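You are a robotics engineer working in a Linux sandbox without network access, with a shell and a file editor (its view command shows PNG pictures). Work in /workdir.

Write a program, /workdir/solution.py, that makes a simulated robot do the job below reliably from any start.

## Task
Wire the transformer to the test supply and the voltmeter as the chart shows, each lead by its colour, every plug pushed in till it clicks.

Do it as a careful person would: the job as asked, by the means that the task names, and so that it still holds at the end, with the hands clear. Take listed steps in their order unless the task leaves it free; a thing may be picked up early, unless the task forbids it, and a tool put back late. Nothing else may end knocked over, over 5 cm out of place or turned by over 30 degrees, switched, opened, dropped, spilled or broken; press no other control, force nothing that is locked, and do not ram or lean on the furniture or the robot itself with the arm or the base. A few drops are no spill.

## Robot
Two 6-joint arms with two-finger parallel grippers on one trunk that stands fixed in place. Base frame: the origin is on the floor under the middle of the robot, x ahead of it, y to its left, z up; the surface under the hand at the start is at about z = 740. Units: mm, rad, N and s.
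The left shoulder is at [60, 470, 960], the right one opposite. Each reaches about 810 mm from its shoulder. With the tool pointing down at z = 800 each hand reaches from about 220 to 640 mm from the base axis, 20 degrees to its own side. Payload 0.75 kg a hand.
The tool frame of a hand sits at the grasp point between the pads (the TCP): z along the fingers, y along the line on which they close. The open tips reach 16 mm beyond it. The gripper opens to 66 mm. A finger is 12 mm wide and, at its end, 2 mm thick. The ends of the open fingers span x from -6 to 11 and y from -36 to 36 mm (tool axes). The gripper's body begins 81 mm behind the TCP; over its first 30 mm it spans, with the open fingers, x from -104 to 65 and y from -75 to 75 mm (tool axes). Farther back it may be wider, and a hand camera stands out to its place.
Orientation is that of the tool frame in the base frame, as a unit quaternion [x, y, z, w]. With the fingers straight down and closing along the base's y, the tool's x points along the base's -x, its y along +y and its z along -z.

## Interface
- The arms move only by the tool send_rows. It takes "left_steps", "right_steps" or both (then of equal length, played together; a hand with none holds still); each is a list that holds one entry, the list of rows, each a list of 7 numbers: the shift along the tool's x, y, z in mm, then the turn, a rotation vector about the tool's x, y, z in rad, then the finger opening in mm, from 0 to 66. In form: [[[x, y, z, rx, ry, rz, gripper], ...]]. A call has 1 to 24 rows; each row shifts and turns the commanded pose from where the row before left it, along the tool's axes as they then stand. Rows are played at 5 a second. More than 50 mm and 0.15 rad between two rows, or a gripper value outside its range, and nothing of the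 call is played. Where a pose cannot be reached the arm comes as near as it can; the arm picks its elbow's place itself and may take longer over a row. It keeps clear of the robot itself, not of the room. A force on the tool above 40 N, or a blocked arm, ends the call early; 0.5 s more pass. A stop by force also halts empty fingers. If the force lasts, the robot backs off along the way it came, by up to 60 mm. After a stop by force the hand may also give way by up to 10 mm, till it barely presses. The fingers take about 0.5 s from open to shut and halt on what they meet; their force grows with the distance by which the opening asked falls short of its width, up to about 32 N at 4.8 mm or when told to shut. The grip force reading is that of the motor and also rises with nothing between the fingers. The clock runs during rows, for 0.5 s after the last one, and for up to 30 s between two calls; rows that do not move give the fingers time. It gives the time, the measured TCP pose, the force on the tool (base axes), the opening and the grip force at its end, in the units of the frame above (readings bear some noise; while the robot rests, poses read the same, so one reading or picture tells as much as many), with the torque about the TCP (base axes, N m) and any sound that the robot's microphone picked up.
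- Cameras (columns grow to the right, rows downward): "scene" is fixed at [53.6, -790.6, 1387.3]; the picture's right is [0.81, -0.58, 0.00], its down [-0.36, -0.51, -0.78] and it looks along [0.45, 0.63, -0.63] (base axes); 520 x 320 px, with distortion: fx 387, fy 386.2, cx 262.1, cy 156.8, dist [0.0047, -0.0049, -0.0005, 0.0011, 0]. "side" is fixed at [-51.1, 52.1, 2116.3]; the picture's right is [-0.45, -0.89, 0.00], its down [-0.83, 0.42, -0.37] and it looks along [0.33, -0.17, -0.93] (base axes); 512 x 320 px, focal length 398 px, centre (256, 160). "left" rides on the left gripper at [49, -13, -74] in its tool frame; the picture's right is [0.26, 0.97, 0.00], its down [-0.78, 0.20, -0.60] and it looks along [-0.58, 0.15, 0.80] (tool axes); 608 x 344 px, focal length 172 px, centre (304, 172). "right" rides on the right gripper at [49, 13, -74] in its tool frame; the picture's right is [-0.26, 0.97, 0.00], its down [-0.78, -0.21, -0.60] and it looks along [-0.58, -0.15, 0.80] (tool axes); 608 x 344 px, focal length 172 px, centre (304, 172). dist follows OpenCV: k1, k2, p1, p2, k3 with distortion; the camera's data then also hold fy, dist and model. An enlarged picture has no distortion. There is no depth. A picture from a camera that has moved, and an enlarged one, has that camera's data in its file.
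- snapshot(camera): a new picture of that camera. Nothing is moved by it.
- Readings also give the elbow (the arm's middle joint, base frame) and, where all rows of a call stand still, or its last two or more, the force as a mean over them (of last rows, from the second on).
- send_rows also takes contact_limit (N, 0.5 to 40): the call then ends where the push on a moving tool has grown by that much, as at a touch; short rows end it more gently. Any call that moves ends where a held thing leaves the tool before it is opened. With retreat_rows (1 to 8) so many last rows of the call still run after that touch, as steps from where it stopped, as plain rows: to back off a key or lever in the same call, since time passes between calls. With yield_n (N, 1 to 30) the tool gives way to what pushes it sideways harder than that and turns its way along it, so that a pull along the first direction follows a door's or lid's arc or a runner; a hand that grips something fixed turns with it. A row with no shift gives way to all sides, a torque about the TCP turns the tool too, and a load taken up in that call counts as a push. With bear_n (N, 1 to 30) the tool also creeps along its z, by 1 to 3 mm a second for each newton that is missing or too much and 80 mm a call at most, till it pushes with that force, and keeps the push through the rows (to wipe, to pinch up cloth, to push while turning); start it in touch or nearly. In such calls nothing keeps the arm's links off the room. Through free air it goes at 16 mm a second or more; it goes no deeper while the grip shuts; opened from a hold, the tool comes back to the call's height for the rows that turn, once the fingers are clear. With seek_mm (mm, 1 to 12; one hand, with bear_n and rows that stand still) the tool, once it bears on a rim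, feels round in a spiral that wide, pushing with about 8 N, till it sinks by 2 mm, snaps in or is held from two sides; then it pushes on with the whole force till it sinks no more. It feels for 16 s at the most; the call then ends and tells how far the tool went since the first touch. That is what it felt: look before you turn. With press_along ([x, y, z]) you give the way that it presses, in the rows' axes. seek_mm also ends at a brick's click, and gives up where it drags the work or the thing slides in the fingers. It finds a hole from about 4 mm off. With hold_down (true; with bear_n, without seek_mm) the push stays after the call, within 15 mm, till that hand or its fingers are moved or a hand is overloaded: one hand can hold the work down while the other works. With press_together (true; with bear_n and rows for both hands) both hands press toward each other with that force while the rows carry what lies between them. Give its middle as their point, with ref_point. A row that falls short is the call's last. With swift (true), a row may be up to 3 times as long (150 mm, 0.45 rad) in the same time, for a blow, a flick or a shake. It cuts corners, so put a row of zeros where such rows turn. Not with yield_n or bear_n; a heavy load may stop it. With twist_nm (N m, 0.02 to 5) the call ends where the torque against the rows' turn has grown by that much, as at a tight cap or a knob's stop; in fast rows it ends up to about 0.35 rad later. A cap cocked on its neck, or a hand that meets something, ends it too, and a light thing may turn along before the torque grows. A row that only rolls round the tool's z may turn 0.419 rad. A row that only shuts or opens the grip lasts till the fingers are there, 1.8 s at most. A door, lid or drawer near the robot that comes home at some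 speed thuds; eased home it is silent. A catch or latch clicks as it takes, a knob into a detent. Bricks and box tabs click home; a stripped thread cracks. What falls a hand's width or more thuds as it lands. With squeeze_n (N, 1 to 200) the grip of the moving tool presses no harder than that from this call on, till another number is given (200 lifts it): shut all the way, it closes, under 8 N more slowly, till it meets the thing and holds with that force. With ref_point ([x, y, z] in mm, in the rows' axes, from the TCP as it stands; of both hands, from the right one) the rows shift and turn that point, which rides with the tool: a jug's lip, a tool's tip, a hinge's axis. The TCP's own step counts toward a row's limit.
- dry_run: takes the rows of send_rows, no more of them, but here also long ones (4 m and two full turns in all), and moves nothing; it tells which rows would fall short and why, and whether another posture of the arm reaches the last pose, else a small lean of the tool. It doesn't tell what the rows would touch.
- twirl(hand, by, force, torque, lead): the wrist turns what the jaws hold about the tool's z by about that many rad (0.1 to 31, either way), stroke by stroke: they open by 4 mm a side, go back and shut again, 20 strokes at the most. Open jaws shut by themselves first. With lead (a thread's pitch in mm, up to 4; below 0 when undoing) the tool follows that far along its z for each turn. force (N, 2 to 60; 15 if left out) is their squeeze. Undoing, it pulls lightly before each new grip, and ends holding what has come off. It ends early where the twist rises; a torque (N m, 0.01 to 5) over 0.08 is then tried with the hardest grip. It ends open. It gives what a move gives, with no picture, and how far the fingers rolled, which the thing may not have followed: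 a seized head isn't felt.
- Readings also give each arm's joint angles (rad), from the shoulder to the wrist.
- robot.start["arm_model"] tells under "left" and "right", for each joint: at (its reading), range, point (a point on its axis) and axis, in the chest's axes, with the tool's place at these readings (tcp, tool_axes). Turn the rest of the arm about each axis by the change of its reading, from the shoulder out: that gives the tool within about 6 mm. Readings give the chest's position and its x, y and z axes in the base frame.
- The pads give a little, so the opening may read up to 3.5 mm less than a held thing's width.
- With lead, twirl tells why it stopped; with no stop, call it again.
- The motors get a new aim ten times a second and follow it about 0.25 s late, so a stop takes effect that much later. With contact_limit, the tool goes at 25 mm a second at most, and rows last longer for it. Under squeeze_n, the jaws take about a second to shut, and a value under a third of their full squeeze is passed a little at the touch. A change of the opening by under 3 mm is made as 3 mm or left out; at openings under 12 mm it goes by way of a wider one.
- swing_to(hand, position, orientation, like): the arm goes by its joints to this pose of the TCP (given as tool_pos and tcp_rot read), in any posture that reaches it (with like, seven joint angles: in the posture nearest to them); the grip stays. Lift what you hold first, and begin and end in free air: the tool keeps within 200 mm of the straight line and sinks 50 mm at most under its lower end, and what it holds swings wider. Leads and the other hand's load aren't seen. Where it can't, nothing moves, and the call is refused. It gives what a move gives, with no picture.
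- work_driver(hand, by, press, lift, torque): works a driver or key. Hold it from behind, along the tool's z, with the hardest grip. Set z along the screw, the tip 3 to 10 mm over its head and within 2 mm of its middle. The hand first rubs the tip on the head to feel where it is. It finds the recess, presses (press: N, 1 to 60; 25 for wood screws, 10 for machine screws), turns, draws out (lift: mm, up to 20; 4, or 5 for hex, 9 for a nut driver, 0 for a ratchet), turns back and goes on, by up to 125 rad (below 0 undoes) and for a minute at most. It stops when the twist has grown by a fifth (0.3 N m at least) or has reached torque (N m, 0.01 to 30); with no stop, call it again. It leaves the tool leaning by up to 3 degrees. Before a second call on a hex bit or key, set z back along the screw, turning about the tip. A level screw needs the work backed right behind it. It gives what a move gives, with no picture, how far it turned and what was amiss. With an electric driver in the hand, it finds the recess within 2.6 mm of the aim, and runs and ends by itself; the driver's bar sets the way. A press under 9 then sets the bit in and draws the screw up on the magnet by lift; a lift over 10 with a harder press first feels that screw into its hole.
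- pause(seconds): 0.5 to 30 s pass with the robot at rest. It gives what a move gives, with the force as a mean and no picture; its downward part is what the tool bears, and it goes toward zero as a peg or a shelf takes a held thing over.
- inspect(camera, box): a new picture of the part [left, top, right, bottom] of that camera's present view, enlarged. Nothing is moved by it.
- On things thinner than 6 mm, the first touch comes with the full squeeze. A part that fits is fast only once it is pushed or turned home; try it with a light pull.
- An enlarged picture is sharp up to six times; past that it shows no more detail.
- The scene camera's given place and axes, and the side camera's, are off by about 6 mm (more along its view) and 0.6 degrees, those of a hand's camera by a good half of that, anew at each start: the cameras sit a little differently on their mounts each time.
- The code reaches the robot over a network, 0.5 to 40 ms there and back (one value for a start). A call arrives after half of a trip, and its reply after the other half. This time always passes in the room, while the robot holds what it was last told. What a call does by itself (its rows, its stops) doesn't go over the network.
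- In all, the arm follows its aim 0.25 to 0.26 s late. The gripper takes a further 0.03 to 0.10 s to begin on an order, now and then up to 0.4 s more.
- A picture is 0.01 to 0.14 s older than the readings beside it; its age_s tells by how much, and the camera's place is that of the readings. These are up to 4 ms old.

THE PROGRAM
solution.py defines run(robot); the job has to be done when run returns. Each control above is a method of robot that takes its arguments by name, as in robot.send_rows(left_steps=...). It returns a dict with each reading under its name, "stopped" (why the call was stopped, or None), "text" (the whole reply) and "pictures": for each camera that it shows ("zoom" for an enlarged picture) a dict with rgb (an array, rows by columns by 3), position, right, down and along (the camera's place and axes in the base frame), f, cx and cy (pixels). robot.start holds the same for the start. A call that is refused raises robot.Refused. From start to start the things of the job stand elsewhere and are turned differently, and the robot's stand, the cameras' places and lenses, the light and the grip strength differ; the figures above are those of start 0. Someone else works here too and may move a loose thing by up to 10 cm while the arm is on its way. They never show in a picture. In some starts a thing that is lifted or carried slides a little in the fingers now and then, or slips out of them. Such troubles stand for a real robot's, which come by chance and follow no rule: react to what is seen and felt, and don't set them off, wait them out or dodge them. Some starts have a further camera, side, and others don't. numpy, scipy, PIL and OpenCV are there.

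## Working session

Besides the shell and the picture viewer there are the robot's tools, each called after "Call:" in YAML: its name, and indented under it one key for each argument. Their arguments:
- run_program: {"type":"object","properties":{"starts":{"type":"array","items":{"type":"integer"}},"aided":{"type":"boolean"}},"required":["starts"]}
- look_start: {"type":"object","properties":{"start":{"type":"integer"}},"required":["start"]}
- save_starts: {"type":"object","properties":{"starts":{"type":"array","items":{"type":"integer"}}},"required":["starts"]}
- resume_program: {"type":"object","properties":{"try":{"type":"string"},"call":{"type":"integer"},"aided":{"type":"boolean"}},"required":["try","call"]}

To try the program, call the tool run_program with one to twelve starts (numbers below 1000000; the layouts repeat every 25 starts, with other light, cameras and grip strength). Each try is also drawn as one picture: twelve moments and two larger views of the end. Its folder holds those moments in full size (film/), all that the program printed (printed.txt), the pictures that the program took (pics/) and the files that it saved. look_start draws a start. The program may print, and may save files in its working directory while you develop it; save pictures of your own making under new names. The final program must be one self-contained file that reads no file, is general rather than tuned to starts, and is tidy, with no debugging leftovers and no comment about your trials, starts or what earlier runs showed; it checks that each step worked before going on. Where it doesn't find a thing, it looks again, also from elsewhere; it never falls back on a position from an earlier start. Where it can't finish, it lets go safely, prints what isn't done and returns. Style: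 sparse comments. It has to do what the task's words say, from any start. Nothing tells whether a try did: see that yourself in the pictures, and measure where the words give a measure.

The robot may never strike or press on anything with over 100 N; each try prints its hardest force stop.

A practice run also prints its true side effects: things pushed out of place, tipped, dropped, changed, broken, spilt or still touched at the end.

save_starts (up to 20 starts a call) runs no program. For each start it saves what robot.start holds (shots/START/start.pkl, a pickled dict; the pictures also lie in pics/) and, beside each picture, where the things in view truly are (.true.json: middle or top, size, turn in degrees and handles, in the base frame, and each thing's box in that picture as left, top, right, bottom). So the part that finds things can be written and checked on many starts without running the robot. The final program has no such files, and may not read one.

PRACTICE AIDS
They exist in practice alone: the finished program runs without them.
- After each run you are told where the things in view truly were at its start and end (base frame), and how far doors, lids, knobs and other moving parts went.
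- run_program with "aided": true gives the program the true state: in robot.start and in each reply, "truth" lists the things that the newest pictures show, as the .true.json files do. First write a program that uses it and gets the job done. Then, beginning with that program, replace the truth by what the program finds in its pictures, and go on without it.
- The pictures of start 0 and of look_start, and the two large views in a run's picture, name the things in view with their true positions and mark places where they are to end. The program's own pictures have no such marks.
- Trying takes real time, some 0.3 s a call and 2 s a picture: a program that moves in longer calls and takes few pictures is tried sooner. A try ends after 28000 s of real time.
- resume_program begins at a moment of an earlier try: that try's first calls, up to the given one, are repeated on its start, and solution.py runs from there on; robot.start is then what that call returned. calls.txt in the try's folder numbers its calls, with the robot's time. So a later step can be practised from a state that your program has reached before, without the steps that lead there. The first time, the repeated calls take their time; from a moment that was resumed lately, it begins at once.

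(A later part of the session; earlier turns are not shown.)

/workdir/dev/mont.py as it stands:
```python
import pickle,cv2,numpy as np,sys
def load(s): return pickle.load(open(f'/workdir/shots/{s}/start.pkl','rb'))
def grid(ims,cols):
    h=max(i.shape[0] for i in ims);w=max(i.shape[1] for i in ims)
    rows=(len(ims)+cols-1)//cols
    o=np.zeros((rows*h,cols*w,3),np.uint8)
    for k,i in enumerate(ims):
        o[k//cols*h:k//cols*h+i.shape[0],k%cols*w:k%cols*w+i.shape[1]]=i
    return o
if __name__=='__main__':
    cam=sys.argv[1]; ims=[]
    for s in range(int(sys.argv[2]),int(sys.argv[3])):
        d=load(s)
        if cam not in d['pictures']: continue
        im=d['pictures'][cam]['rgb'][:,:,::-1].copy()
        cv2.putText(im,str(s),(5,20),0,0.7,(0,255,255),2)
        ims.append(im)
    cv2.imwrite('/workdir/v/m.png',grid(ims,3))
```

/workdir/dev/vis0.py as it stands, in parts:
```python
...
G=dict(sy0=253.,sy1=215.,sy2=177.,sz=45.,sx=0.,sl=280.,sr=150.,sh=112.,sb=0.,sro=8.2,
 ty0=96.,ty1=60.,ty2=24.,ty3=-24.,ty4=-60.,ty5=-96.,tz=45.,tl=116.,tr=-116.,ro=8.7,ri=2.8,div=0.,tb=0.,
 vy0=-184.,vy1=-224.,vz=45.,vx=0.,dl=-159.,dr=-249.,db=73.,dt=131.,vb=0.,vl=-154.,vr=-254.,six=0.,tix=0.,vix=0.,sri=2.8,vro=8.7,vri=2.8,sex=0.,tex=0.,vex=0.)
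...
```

View /workdir/v/m.png

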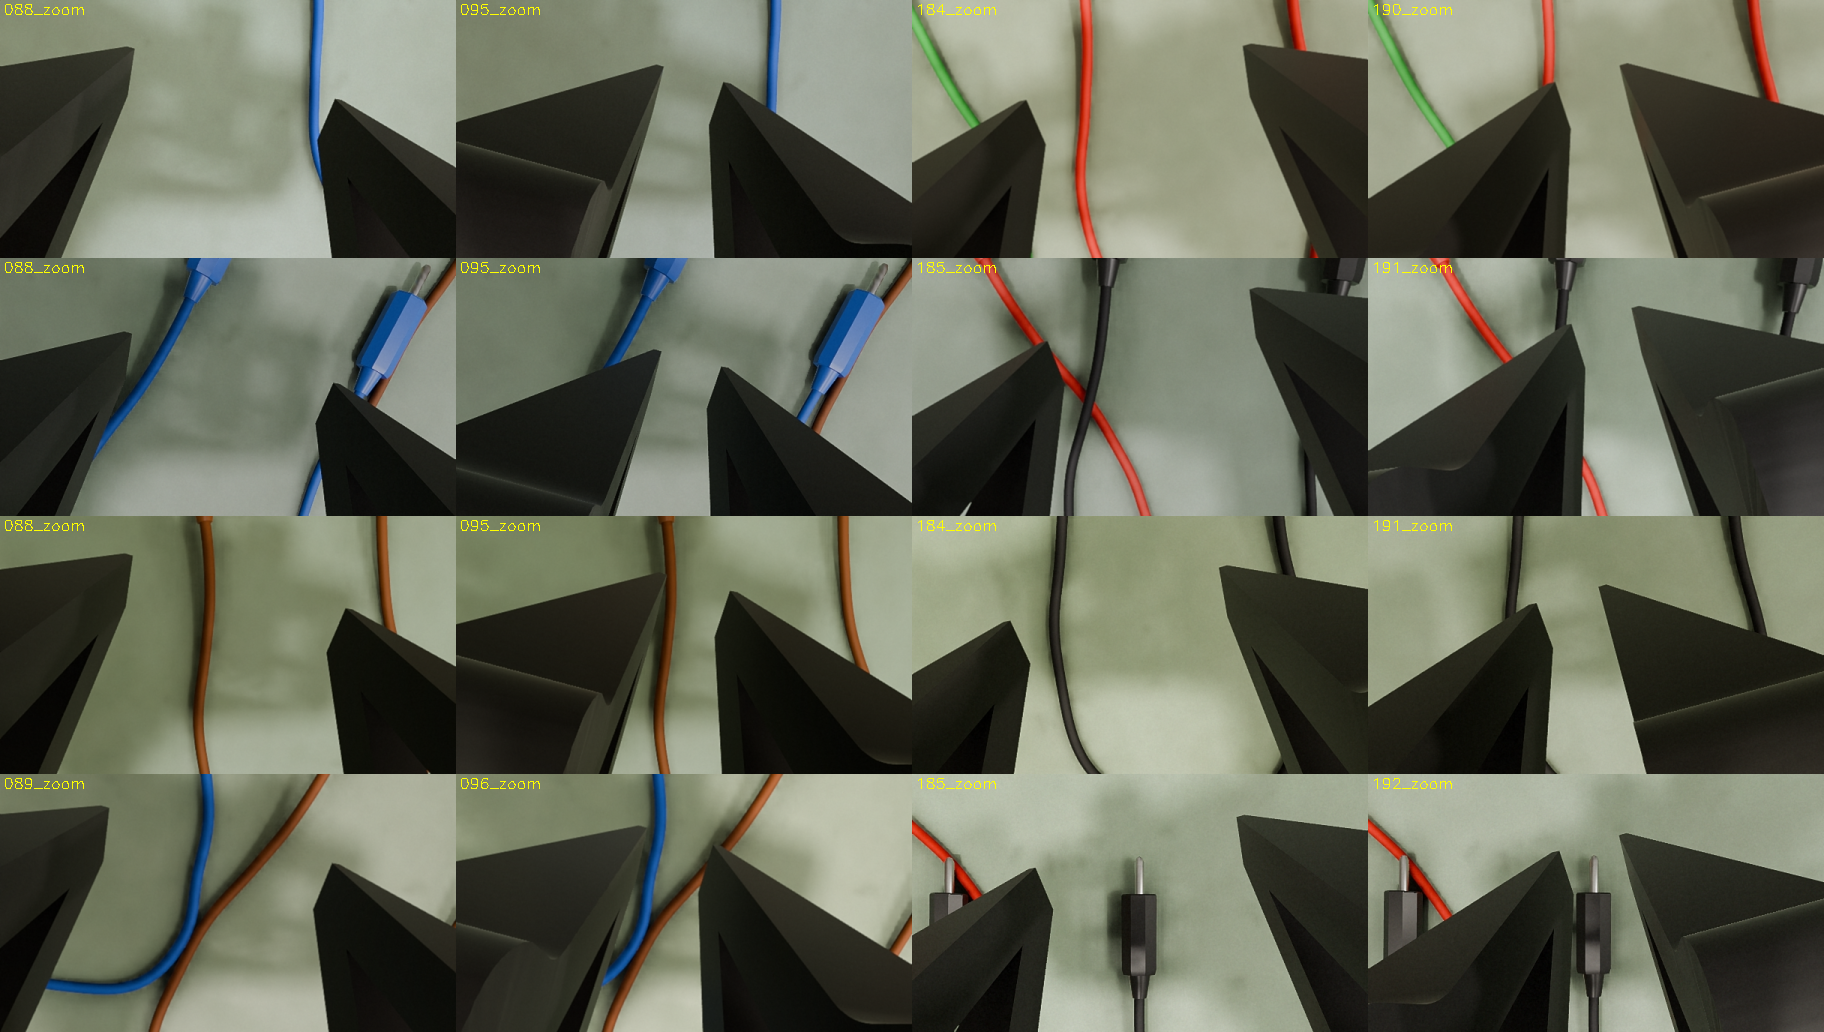

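```bash
cd /workdir; ls; ls dev runs; cat dev/base.py; cat dev/vis0.py
```

```text
dev
pics
runs
shots
solution.py
start0
v
dev:
G.pkl
a1.py
a2.py
a3.py
a4.py
a5.py
a6.py
base.py
exp1.py
exp2.py
exp3.py
fits.pkl
g.py
mont.py
plot.py
vis0.py

runs:
003_start0
004_start1
004_start3
004_start8
005_start3
007_start13
007_start2
007_start22
007_start6
import numpy as np, pickle, cv2
from scipy.spatial.transform import Rotation as Ro
np.set_printoptions(precision=2,suppress=True,linewidth=200)
def rx(a): c,s=np.cos(a),np.sin(a); return np.array([[1,0,0],[0,c,-s],[0,s,c]])
def ry(a): c,s=np.cos(a),np.sin(a); return np.array([[c,0,s],[0,1,0],[-s,0,c]])
def rz(a): c,s=np.cos(a),np.sin(a); return np.array([[c,-s,0],[s,c,0],[0,0,1]])
def tool_R(tilt, yaw=0.0, roll=0.0):
    return rz(np.radians(yaw))@rx(np.radians(roll))@ry(np.pi-np.radians(tilt))
SH={'left':np.array([60,470,960.]),'right':np.array([60,-470,960.])}
SG={'left':-1,'right':1}
def fk(h,q):
    R1=rz(q[0])@ry(q[1]);R2=R1@ry(q[2]);R=R2@rz(q[3])@ry(q[4])@rz(q[5])
    return SH[h]+R1@[59.55,0,300]+R2[:,2]*300+R[:,2]*199.7,R
def ik(h,p,R):
    w=p-R[:,2]*199.7-SH[h]
    a0=np.arctan2(w[1],w[0]);r=np.hypot(w[0],w[1]);d=np.hypot(r,w[2])
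    L1=np.hypot(59.55,300);o=np.arctan2(59.55,300)
    c=(d*d-L1*L1-300*300)/(2*L1*300)
    if abs(c)>1: return None
    e=np.arccos(c)
    q1=np.arctan2(r,w[2])-np.arctan2(300*np.sin(e),L1+300*np.cos(e))-o
    q2=e+o
    M=(rz(a0)@ry(q1+q2)).T@R
    return np.array([a0,q1,q2,np.arctan2(M[1,2],M[0,2]),np.arccos(np.clip(M[2,2],-1,1)),np.arctan2(M[2,1],-M[2,0])])
def qread(h,r):
    q=np.delete(r[h+'_joint angles'],2);s=SG[h]
    return q*[s,1,1,s,1,s]
def pose(h,r): return np.array(r[h+'_tool_pos']),Ro.from_quat(r[h+'_tcp_rot']).as_matrix()
class Rig:
    def __init__(s,robot):
        s.robot=robot; s.r=robot.start
        s.cmd={h:pose(h,s.r) for h in SH}; s.log=[]; s.g={'left':66,'right':66}
        s.log.append(('start',{k:v for k,v in s.r.items()}))
    def rows(s,h,p,R,g,step=20,astep=0.1,hold=0):
        p0,R0=s.cmd[h]; p=np.array(p,float)
        rv=Ro.from_matrix(R0.T@R).as_rotvec()
        n=int(min(22-hold,max(1,np.ceil(np.linalg.norm(p-p0)/step),np.ceil(np.linalg.norm(rv)/astep))))
        w=np.array([1.]) if n==1 else np.array([.5]+[1]*(n-1)+[.5]); w/=w.sum()
        rows=[];Rc=R0
        for a in w:
            rows.append([*(Rc.T@(p-p0)*a),*(rv*a),g]); Rc=Rc@Ro.from_rotvec(rv*a).as_matrix()
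        rows+=[[0,0,0,0,0,0,g]]*hold
        return [[list(map(float,x)) for x in rows]]
    def go(s,h,p,R=None,g=None,step=20,hold=0,quiet=False,**kw):
        if R is None: R=s.cmd[h][1]
        if g is None: g=s.g[h]
        s.g[h]=g; p=np.array(p,float)
        r=s.robot.send_rows(**{h+'_steps':s.rows(h,p,R,g,step,hold=hold)},**kw)
        s.cmd[h]=(p,R); s.r=r
        if r['stopped'] and 'now the measured' in r['stopped']: s.cmd[h]=pose(h,r)
        if not quiet or r['stopped']: print(len(s.log),h,'to',p,'err',pose(h,r)[0]-p,'F',r[h+'_force'],'gap',r[h+'_finger_gap'],r[h+'_grasp_force'],r['time'],r['stopped'] or '',r.get('sound',''))
        s.log.append(('go',h,p,R,g,r))
        return r
    def look(s,c,box=None):
        r=s.robot.inspect(camera=c,box=[int(x) for x in box]) if box else s.robot.snapshot(camera=c)
        z=r['pictures']['zoom' if box else c]
        s.log.append(('pic',c,box,z,s.r,r.get('truth')))
        return z
    def save(s): pickle.dump(s.log,open('log.pkl','wb'))
def jac(h,q):
    p,R=fk(h,q);J=np.zeros((6,6))
    for j in range(6):
        d=np.zeros(6);d[j]=1e-5;p2,R2=fk(h,q+d)
        J[:3,j]=(p2-p)/1e-5;J[3:,j]=Ro.from_matrix(R2@R.T).as_rotvec()/1e-5
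    return J
def toolB(tilt,yaw=0,roll=0): return tool_R(tilt,yaw,roll)@rz(np.pi)
def proj(c,P):
    d=np.asarray(P)-np.array(c['position']);z=d@np.array(c['along'])
    return np.stack([c['cx']+c['f']*(d@np.array(c['right']))/z,c['cy']+c['f']*(d@np.array(c['down']))/z],-1)
import sys;sys.path.insert(0,'/workdir/dev')
from base import *
from scipy.ndimage import map_coordinates
def expm(w): return Ro.from_rotvec(w).as_matrix()
class View:
    def __init__(s,pic,origin):
        s.rgb=pic['rgb'];s.f=pic['f'];s.c=np.array([pic['cx'],pic['cy']])-.5
        R=np.array([pic['right'],pic['down'],pic['along']]).T;U,_,V=np.linalg.svd(R)
        s.R=U@V;s.t=pic['position']-origin
        s.gray=s.rgb.astype(np.float32).mean(2)
        s.R0,s.t0=s.R.copy(),s.t.copy()
    def proj(s,P,R=None,t=None):
        R=s.R if R is None else R;t=s.t if t is None else t
        d=(P-t[...,None,:])@R
        return s.c+s.f*d[...,:2]/np.maximum(d[...,2:],1)
    def move(s,x): s.R=expm(x[:3])@s.R;s.t=s.t+x[3:]
def samp(img,uv):
    sh=uv.shape[:-1];uv=uv.reshape(-1,sh[-1],2).astype(np.float32)
    return cv2.remap(img,uv,None,cv2.INTER_LINEAR,borderMode=cv2.BORDER_REPLICATE).reshape(sh+img.shape[2:])
def free(v,h,uv):
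    n=(uv-v.c)/v.f*171.7+[304,172]
    x=n[...,0] if h=='left' else 608-n[...,0];y=n[...,1]
    a=(x<253)&(y>96+np.maximum(0,x-60)*0.1)&(x<253-(y-140)*.4)
    b=(x>350)&(y>143+(x-360)*.35)
    return ~(a|b)&(uv[...,0]>2)&(uv[...,0]<605)&(uv[...,1]>2)&(uv[...,1]<341)
G=dict(sy0=253.,sy1=215.,sy2=177.,sz=45.,sx=0.,sl=280.,sr=150.,sh=112.,sb=0.,sro=8.2,
 ty0=96.,ty1=60.,ty2=24.,ty3=-24.,ty4=-60.,ty5=-96.,tz=45.,tl=116.,tr=-116.,ro=8.7,ri=2.8,div=0.,tb=0.,
 vy0=-184.,vy1=-224.,vz=45.,vx=0.,dl=-159.,dr=-249.,db=73.,dt=131.,vb=0.,vl=-154.,vr=-254.,six=0.,tix=0.,vix=0.,sri=2.8,vro=8.7,vri=2.8,sex=0.,tex=0.,vex=0.)
def template():
    im=np.zeros((165,580,3),np.float32);w=np.zeros((165,580),np.uint8)
    def box(y0,y1,z0,z1,c): im[int(150-z1):int(150-z0),int(300-y0):int(300-y1)]=c;w[int(150-z1):int(150-z0),int(300-y0):int(300-y1)]=1
    box(285,-260,-14,0,(130,145,115))
    box(G['sl'],G['sr'],0,112,(165,160,145));box(116,-116,0,92,(135,70,25));box(G['vl'],G['vr'],0,135,(35,38,33));box(G['dl'],G['dr'],73,131,(170,165,150))
    box(275,160,96,106,(110,108,100));box(78,8,72,83,(165,130,100));box(-14,-104,72,83,(165,130,100));box(112,-110,56,66,(150,100,65));box(-164,-244,13,21,(95,95,90));box(-170,-228,56,66,(75,75,70))
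    for k in G:
        if k[1]=='y': cv2.circle(im,(int(300-G[k]),105),8,(45,48,45),-1)
    cv2.circle(im,(300-177,150-84),11,(50,35,32),-1)
    return im,w
def feat(rgb):
    l=np.log(rgb+12.).astype(np.float32);return np.dstack([l.mean(2),1.2*(l[...,0]-l[...,1])*2])
def coarse(v,h,sig,rng):
    im,w=template();ft=feat(im);fi=feat(v.rgb)
    r,c=np.nonzero(w);P=np.stack([r*0,299.5-c,149.5-r],1).astype(np.float32)
    ok=np.nonzero(free(v,h,v.proj(P)))[0]
    if len(ok)<3000: return 0
    k=rng.choice(ok,500,replace=False);P=P[k]
    mu=np.zeros(6);C=np.diag(sig**2);sc=v.f/np.linalg.norm(P-v.t,axis=1).mean()
    for it,b in enumerate((5,5,4,4,3,3,2,2,2,1.5,1.5,1.5)):
        T=(cv2.GaussianBlur(ft*w[...,None],(0,0),b)/np.maximum(cv2.GaussianBlur(w*1.,(0,0),b),1e-3)[...,None])[r[k],c[k]].astype(np.float32)
        X=rng.multivariate_normal(mu,C,1500 if it<2 else 500)
        uv=v.proj(P,(expm(X[:,:3])@v.R).astype(np.float32),(v.t+X[:,3:]).astype(np.float32))
        I=samp(cv2.GaussianBlur(fi,(0,0),b*sc*.7),uv);m=free(v,h,uv)[...,None]*np.float32(1)
        n=m.sum(1,keepdims=True)+1e-3
        A=(I-(I*m).sum(1,keepdims=True)/n)*m;B=(T-(T*m).sum(1,keepdims=True)/n)*m
        s=(A*B).sum((1,2))/np.sqrt((A*A).sum((1,2))*(B*B).sum((1,2))+1e-6)*np.minimum(1,n[:,0,0]/350)
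        o=np.argsort(-(s-.002*((X/sig)**2).sum(1)))[:40];mu=X[o].mean(0);C=np.cov(X[o].T)*1.6+C*.05
    v.move(mu);return s[o].mean()
def model(G):
    P=[];N=[];K=[];I=[]
    a=np.arange(36)*np.pi/18;u=np.stack([a*0,np.cos(a),np.sin(a)],1)
    def circ(x,y,z,r,k,i,st=1): P.append(np.array([x,y,z])+r*u[::st]);N.append(u[::st]);K.extend([k]*(36//st));I.extend([i]*(36//st))
    def line(x,y0,z0,y1,z1,n,k,i,cnt):
        t=(np.arange(cnt)+.5)/cnt;P.append(np.stack([x+t*0,y0+(y1-y0)*t,z0+(z1-z0)*t],1));N.append(np.tile([0,*n],(cnt,1)));K.extend([k]*cnt);I.extend([i]*cnt)
    for j in range(3): circ(G['sx'],G[f'sy{j}'],G['sz'],G['sro'],1,'s');circ(G['sx']+G['six'],G[f'sy{j}'],G['sz'],G['sri'],0,'si',2)
    for j in range(6): circ(0,G[f'ty{j}'],G['tz'],G['ro'],0,'t');circ(G['tix'],G[f'ty{j}'],G['tz'],G['ri'],0,'ti',2)
    for j in range(2): circ(G['vx'],G[f'vy{j}'],G['vz'],G['vro'],0,'v');circ(G['vx']+G['vix'],G[f'vy{j}'],G['vz'],G['vri'],0,'vi',2)
    line(0,G['div'],24,G['div'],76,(1,0),0,'div',16)
    x=G['vx'];line(x,G['dl'],75,G['dl'],129,(-1,0),1,'dl',12);line(x,G['dr'],75,G['dr'],129,(1,0),1,'dr',12);line(x,-162,G['db'],-246,G['db'],(0,1),1,'db',16);line(x,-162,G['dt'],-246,G['dt'],(0,-1),1,'dt',16)
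    line(x+G['vex'],-160,G['vb'],-248,G['vb'],(0,-1),1,'vb',16);line(G['tex'],110,G['tb'],-110,G['tb'],(0,-1),1,'tb',36)
    x=G['sx']+G['sex'];line(x,275,G['sb'],155,G['sb'],(0,1),1,'sb',20);line(x,275,G['sh'],155,G['sh'],(0,-1),1,'sh',16);line(x,G['sl'],5,G['sl'],107,(-1,0),1,'sl',16);line(x,G['sr'],5,G['sr'],107,(1,0),1,'sr',16)
    return np.vstack(P),np.vstack(N).astype(float),np.array(K),np.array(I)
def normals(v,P,N):
    T=np.cross([1,0,0],N);uv=v.proj(P);t=v.proj(P+T*.1)-uv;m=(v.proj(P+N*.1)-uv)*10
    t/=np.linalg.norm(t,axis=1,keepdims=True)+1e-9;n=t[:,::-1]*[1,-1];s=(n*m).sum(1)
    return uv,n*np.sign(s)[:,None],t,abs(s)
def shift(v,h,P,N,K,rad):
    uv,n,t,s=normals(v,P,N);ok=free(v,h,uv)
    if ok.sum()<30: return
    sg=max(1.,np.median(s[ok])*.4);g=cv2.GaussianBlur(np.log(v.gray+15),(0,0),sg)
    gy,gx=np.gradient(g);gxy,gxx=np.gradient(gx);gyy=np.gradient(gy)[0]
    a=np.arange(-rad,rad+.1,sg*.8);S=np.stack(np.meshgrid(a,a),-1).reshape(-1,1,2)
    n=n[ok];U=uv[ok]+S;D=samp(np.dstack([gx,gy]),U);H=samp(np.dstack([gxx,gxy,gyy]),U)
    r=np.where(K[ok]==1,(D*n).sum(-1)*sg*2,-(H[...,0]*n[:,0]**2+2*H[...,1]*n[:,0]*n[:,1]+H[...,2]*n[:,1]**2)*sg*sg*4)
    b=S[np.tanh(r*3).sum(1).argmax(),0]
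    c=uv[ok].mean(0);d0=v.R@np.r_[(c-v.c)/v.f,1];d1=v.R@np.r_[(c+b-v.c)/v.f,1]
    v.move(np.r_[np.cross(d1,d0)/np.linalg.norm(d0)/np.linalg.norm(d1),0,0,0])
from scipy.ndimage import gaussian_filter1d
def measure(v,h,P,N,K,rad):
    uv,n,t,s=normals(v,P,N);ok=free(v,h,uv)
    a=np.arange(-rad-6,rad+6.1,.5)
    pr=sum(samp(v.gray,uv[:,None]+a[:,None]*n[:,None]+k*t[:,None]) for k in(-1,0,1))/3
    sg=2.*max(1,np.median(s[ok])*.3) if ok.any() else 2
    r=np.where(K[:,None]==1,gaussian_filter1d(pr,sg,order=1)*sg,-gaussian_filter1d(pr,sg,order=2)*sg*sg)
    j=(r*np.exp(-.5*(a/rad)**2))[:,12:-12].argmax(1)+12;i=np.arange(len(j))
    for _ in range(2): j=np.clip(j+(r[i,j+1]>r[i,j])-(r[i,j-1]>r[i,j]),2,len(a)-3)
    y0,y1,y2=r[i,j-1],r[i,j],r[i,j+1]
    d=a[j]+.5*np.clip(.5*(y0-y2)/np.minimum(y0-2*y1+y2,-1e-6),-1,1)
    ok&=(y1>2)&(abs(d)<rad)
    return ok,uv+d[:,None]*n,n,d
def refine(v,h,P,N,K,wt,sig):
    x=np.zeros(6)
    for rad in(6,5,4,3,2.5,2):
        ok,m,n,d=measure(v,h,P,N,K,rad)
        for _ in range(3):
            uv=v.proj(P);r=((m-uv)*n).sum(1)
            E=np.eye(6)*np.array([1e-4]*3+[1e-2]*3)
            J=(((v.proj(P,expm(E[:,:3])@v.R,v.t+E[:,3:])-uv)*n).sum(-1)/E.sum(1)[:,None]).T
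            w=ok*wt/(1+(r/(rad*.25))**2)**2/.5**2
            H=J.T@(J*w[:,None]);dx=np.linalg.solve(H+np.diag(sig**-2.),J.T@(w*r)-x/sig**2);x+=dx;v.move(dx)
    return ok&(abs(r)<1.5),m,n,H,r
def overlay(v,P,ok):
    im=v.rgb[:,:,::-1].copy()
    for p,o in zip(v.proj(P),ok):
        if abs(p).max()<2000: cv2.circle(im,(int(round(p[0])),int(round(p[1]))),1,(0,255,0) if o else (0,0,255),-1)
    return im
def pics(run):
    log=pickle.load(open(f'/workdir/runs/{run}/log.pkl','rb'))
    T=[t for t in log[0][1]['truth'] if 'transformer' in t['name']][0]['centre'];o=np.array([T[0]-67,T[1],740.])
    return o,[e for e in log if e[0]=='pic']
```

```bash
cd /workdir; cat dev/exp2.py 2>/dev/null | head -150; echo ------; cat dev/exp3.py; echo -----; cat dev/a6.py; cat dev/g.py; python -c "
import pickle;print(pickle.load(open('dev/G.pkl','rb')))"
```

```text
def toolB(tilt,yaw=0,roll=0): return tool_R(tilt,yaw,roll)@rz(np.pi)
def run(robot):
    g=Rig(robot); h='left'
    T=[t for t in robot.start['truth'] if 'transformer' in t['name']][0]['centre']
    X=T[0]-67;Y=T[1]
    g.go('right',[330,-330,1000],tool_R(20))
    def plugs(tr): return [t for t in tr if t['name']=='brown plug']
    P=max(plugs(robot.start['truth']),key=lambda t:t['centre'][1]); c=np.array(P['centre']);yaw=P['yaw']+90
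    d=np.array([np.cos(np.radians(yaw)),np.sin(np.radians(yaw)),0])
    R=toolB(30,yaw)
    g.go(h,c+[0,0,200],R@rz(-np.pi/2))
    g.go(h,c+[0,0,200],R)
    g.look(h)
    tcp=c-d*20+[0,0,12]
    g.go(h,tcp+[0,0,80],R,g=36)
    g.look(h); g.look(h,[204,80,404,193])
    g.go(h,tcp+[0,0,40],R)
    g.look(h,[204,80,404,193]); g.look('scene')
    g.go(h,tcp+[0,0,-15],R,step=5,contact_limit=6)
    g.look(h,[204,80,404,193])
    g.go(h,g.cmd[h][0],g=0,hold=3)
    g.look(h,[204,80,404,193])
    g.go(h,g.cmd[h][0]+[0,0,50])
    g.look(h,[204,80,404,193]);
    def state():
        z=g.look(h,[204,60,404,173]); tr=g.log[-1][5]
        p=pose(h,g.r)[0]
        P=min(plugs(tr),key=lambda t:np.linalg.norm(np.array(t['centre'])-p))
        print('plug',P['centre'],P['yaw'],P['tilt'],P['foot_top_z'],'tcp',p,[ (t['centre'],t['yaw']) for t in tr if 'transf' in t['name']])
        return np.array(P['centre']),P['yaw']+90,P['tilt']
    S=np.array([X,Y+257,785.])
    g.go(h,S-[80,0,-20],toolB(30))
    tgt=S-[26.5+8,0,0]
    for k in range(5):
        c,yaw,tilt=state()
        p,R=g.cmd[h]
        Rn=rz(-np.radians(yaw))@ry(np.radians(90-tilt))@R if k<2 else R
        g.go(h,p+(tgt-c)*(1 if k else .7),Rn,hold=2)
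    state(); g.look(h); g.look('scene')
    for k in range(12):
        r=g.go(h,g.cmd[h][0]+[3,0,0],hold=2); print(r['text'][:120].replace('\n','|'),r[h+'_moment'],r[h+'_joint angles'],[k for k in r if 'sound' in k or 'heard' in k])
        state()
        if r['stopped']: break
    g.go(h,g.cmd[h][0]-[6,0,0],g=25,hold=2); state()
    g.go(h,g.cmd[h][0]+[-20,0,50]); state()
    g.save(); print('\n'*3000)
------
def run(robot):
    g=Rig(robot); rng=np.random.default_rng(int(robot.start['left_tool_pos'][0]*10))
    T=[t for t in robot.start['truth'] if 'transformer' in t['name']][0]['centre']
    X=T[0]-67;Y=T[1]
    g.go('right',[330,-380,1000],tool_R(20),quiet=True)
    for h in('left','right'):
        s=-SG[h]
        g.go(h,[330,s*250,1000],tool_R(30)@rz(s*np.pi/2),quiet=True)
        g.go(h,[330,s*150,1000],toolB(45),quiet=True)
        g.look(h)
        n=0
        while n<16:
            near=n%2
            y=Y+s*rng.uniform(-100,280)
            if near: p=np.array([X-rng.uniform(60,90),y,rng.uniform(815,835)]);R=toolB(rng.uniform(30,36),rng.normal()*4,rng.normal()*8)
            else: p=np.array([X-rng.uniform(90,260),y,rng.uniform(860,980)]);R=toolB(rng.uniform(35,60),rng.normal()*15,rng.normal()*8)
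            q=ik(h,p,R)
            if q is None or q[1]>1.05 or q[2]<.7 or q[4]<.25 or abs(q[3])>1.5 or not 0<s*q[5]<2.9: continue
            n+=1
            r=g.go(h,(p+g.cmd[h][0])/2+[-20,0,40],toolB(35),quiet=True)
            r=g.go(h,p,R,quiet=True,hold=2)
            if np.linalg.norm(pose(h,r)[0]-p)>25: print(r['text']); g.cmd[h]=pose(h,r)
            c=g.look(h)
            u=proj(c,[X,np.clip(y,Y-210,Y+220),785]); w=260 if near else 240
            u=np.clip(u,[w/2,w*.283],[608-w/2,344-w*.283])
            g.look(h,[u[0]-w/2,u[1]-w*.283,u[0]+w/2,u[1]+w*.283])
        g.go(h,[330,s*250,850],toolB(30),quiet=True)
        for gap in(66,40,24,12,0):
            g.go(h,g.cmd[h][0],g=gap,hold=3,quiet=True); g.look(h); g.look(h,[228,110,380,196])
        p=np.array([330,s*380,1000.]);R=toolB(20)
        r=robot.swing_to(hand=h,position=list(map(float,p)),orientation=list(map(float,Ro.from_matrix(R).as_quat())))
        print(r['text'][:200],pose(h,r)[0]-p); g.cmd[h]=(p,R)
        g.go(h,p,g=66)
    g.save(); print('\n'*3000)
-----
from vis0 import *;from plot import plot;from mont import grid
from scipy.optimize import least_squares
F=[f for f in pickle.load(open('fits.pkl','rb')) if f['zoom'] and f['frac']>.9 and f['ok'].sum()>120]
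arms=sorted({(f['run'],f['h']) for f in F})
# nominal mount
M={}
for h in SH:
    L=[f for f in F if f['h']==h]
    T=np.array([pose(h,f['r'])[1].T@(f['t0']+f['o']-pose(h,f['r'])[0]) for f in L]);Rm=Ro.from_matrix([pose(h,f['r'])[1].T@f['R0'] for f in L]).mean()
    M[h]=(T.mean(0),Rm.as_matrix());print(h,T.mean(0),T.std(0),Rm.as_matrix().round(4).tolist())
cmds={}
for run in {a[0] for a in arms}:
    log=pickle.load(open(f'/workdir/runs/{run}/log.pkl','rb'));prev={}
    for e in log:
        if e[0]=='go': cmds[run,e[1],e[5]['time']]=(qread(e[1],e[5]),prev.get(e[1]),ik(e[1],e[2],e[3]));prev[e[1]]=qread(e[1],e[5])
def lever(h,q):
    R1=rz(q[0])@ry(q[1]);R2=R1@ry(q[2]);R3=R2@rz(q[3]);R=R3@ry(q[4])
    e=R1@[59.55,0,300];w=e+R2[:,2]*300;c=w+R[:,2]*110
    g=np.array([0,0,-1.]);m=lambda o,ax,pts:sum(k*np.cross(p-o,g)@ax for k,p in pts)/100
    return np.array([0,m(0,R1[:,1],[(.8,e*.7),(.85,(e+w)/2+R2[:,2]*30),(1.1,c)]),m(e,R1[:,1],[(.85,(e+w)/2+R2[:,2]*30),(1.1,c)]),m(w,R2[:,2],[(1.1,c)]),m(w,R3[:,1],[(1.1,c)]),0])
for f in F:
    h=f['h'];R=f['R0']@M[h][1].T;p=f['t0']+f['o']-R@M[h][0]
    f['q2']=ik(h,p,R);f['q']=qread(h,f['r']);f['q3']=ik(h,*pose(h,f['r']));f['lev']=lever(h,f['q']);c=cmds[f['run'],h,f['r']['time']];f['dir']=np.sign(c[0]-c[1]);f['e']=c[2]-c[0]
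print(np.std([f['q2']-f['q'] for f in F],0)*1000)
def raw(x,f,qk):
    h=f['h'];a=x[20+18*arms.index((f['run'],h)):][:18]
    p,R=fk(h,f[qk]+(a[:6]+x[:6]*f['lev']+x[6:12]*f['dir'])/57.3)
    t=p+R@(M[h][0]+a[6:9])+a[12:15]+(p-SH[h])*a[15]/100+R[:,2]*a[16];Rc=R@expm(a[9:12]/57.3)@M[h][1]
    return np.r_[Ro.from_matrix(f['R']@Rc.T).as_rotvec(),f['t']*(1+x[12]/100)+f['o']+x[13:16]-t]
for qk in('q2',):
    def res(x):
        o=[raw(x,f,qk)/[.002,.002,.002,.4,.4,.4] for f in F]
        return np.concatenate(o+[x[:20]/3,x[20:]/np.tile([2,1,1,4,2,4]+[3]*3+[.35]*3+[4,4,4,.5,2,1],len(arms))])
    x=least_squares(res,np.zeros(20+18*len(arms)),method='lm').x
    R=np.array([raw(x,f,qk) for f in F])*[57.3,57.3,57.3,1,1,1]
    print(qk,'compl',x[:6],'backl',x[6:12],'scale',x[12],x[13:16],'\n res',R.std(0))
for i,a in enumerate(arms): print(a,x[20+18*i:][:17])
ims=[]
D=np.array([np.linalg.lstsq(jac(f['h'],f['q'])*[[.01]]*1*np.array([[1],[1],[1],[200],[200],[200]]),np.r_[r[3:],r[:3]/57.3*200]*.01,rcond=None)[0]*57.3 for f,r in zip(F,R)])
print(D.std(0))
import sys,cv2,glob
sys.path.insert(0,'/workdir/dev')
from mont import grid
# usage: g.py cols scale [r] files...
cols=int(sys.argv[1]); sc=float(sys.argv[2]); fs=sys.argv[3:]
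rot=fs[0]=='r'
if rot: fs=fs[1:]
ims=[]
for f in fs:
    im=cv2.imread(f)
    if rot and im.shape[1]==608: im=im[::-1,::-1].copy()
    im=cv2.resize(im,None,fx=sc,fy=sc,interpolation=cv2.INTER_AREA if sc<1 else cv2.INTER_CUBIC)
    cv2.putText(im,f.split('/')[-1][:-4],(3,14),0,0.5,(0,255,255),1)
    ims.append(im)
cv2.imwrite('/workdir/v/m.png',grid(ims,cols))
{'sy0': np.float64(255.7241980283667), 'sy1': np.float64(217.80788650362155), 'sy2': np.float64(179.88101749448637), 'sz': np.float64(46.142766064885635), 'sx': np.float64(-0.038096721526036735), 'sl': np.float64(281.2027577056555), 'sr': np.float64(154.31957847366152), 'sh': np.float64(112.83737920562601), 'sb': np.float64(0.0026555233611560425), 'sro': np.float64(8.137875598799598), 'ty0': 95.10929999999999, 'ty1': np.float64(58.97970922657634), 'ty2': np.float64(22.986582549265403), 'ty3': np.float64(-22.998112701559073), 'ty4': np.float64(-58.979548162711296), 'ty5': -94.97070000000001, 'tz': 46.0, 'tl': 116.0, 'tr': -116.0, 'ro': np.float64(8.815118751669173), 'ri': np.float64(2.534249912040223), 'div': np.float64(-0.03275383398462185), 'tb': np.float64(-0.8975452803099557), 'vy0': np.float64(-182.01238787172147), 'vy1': np.float64(-222.06061280492744), 'vz': np.float64(45.960823662615915), 'vx': np.float64(0.032492920238602695), 'dl': np.float64(-157.76411345307818), 'dr': np.float64(-246.32759123234726), 'db': np.float64(73.70172178606606), 'dt': np.float64(132.40752928005253), 'vb': np.float64(-0.4009167482243541), 'vl': -154.0, 'vr': -254.0, 'six': np.float64(-0.4640499056909634), 'tix': np.float64(-0.3131990650656454), 'vix': np.float64(-0.41843490160007973), 'sri': np.float64(2.5507485068748417), 'vro': np.float64(8.578250749898611), 'vri': np.float64(2.541817496721775), 'sex': np.float64(0.3534183395313282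), 'tex': np.float64(0.8440182635022239), 'vex': np.float64(0.6317371201408665)}
```

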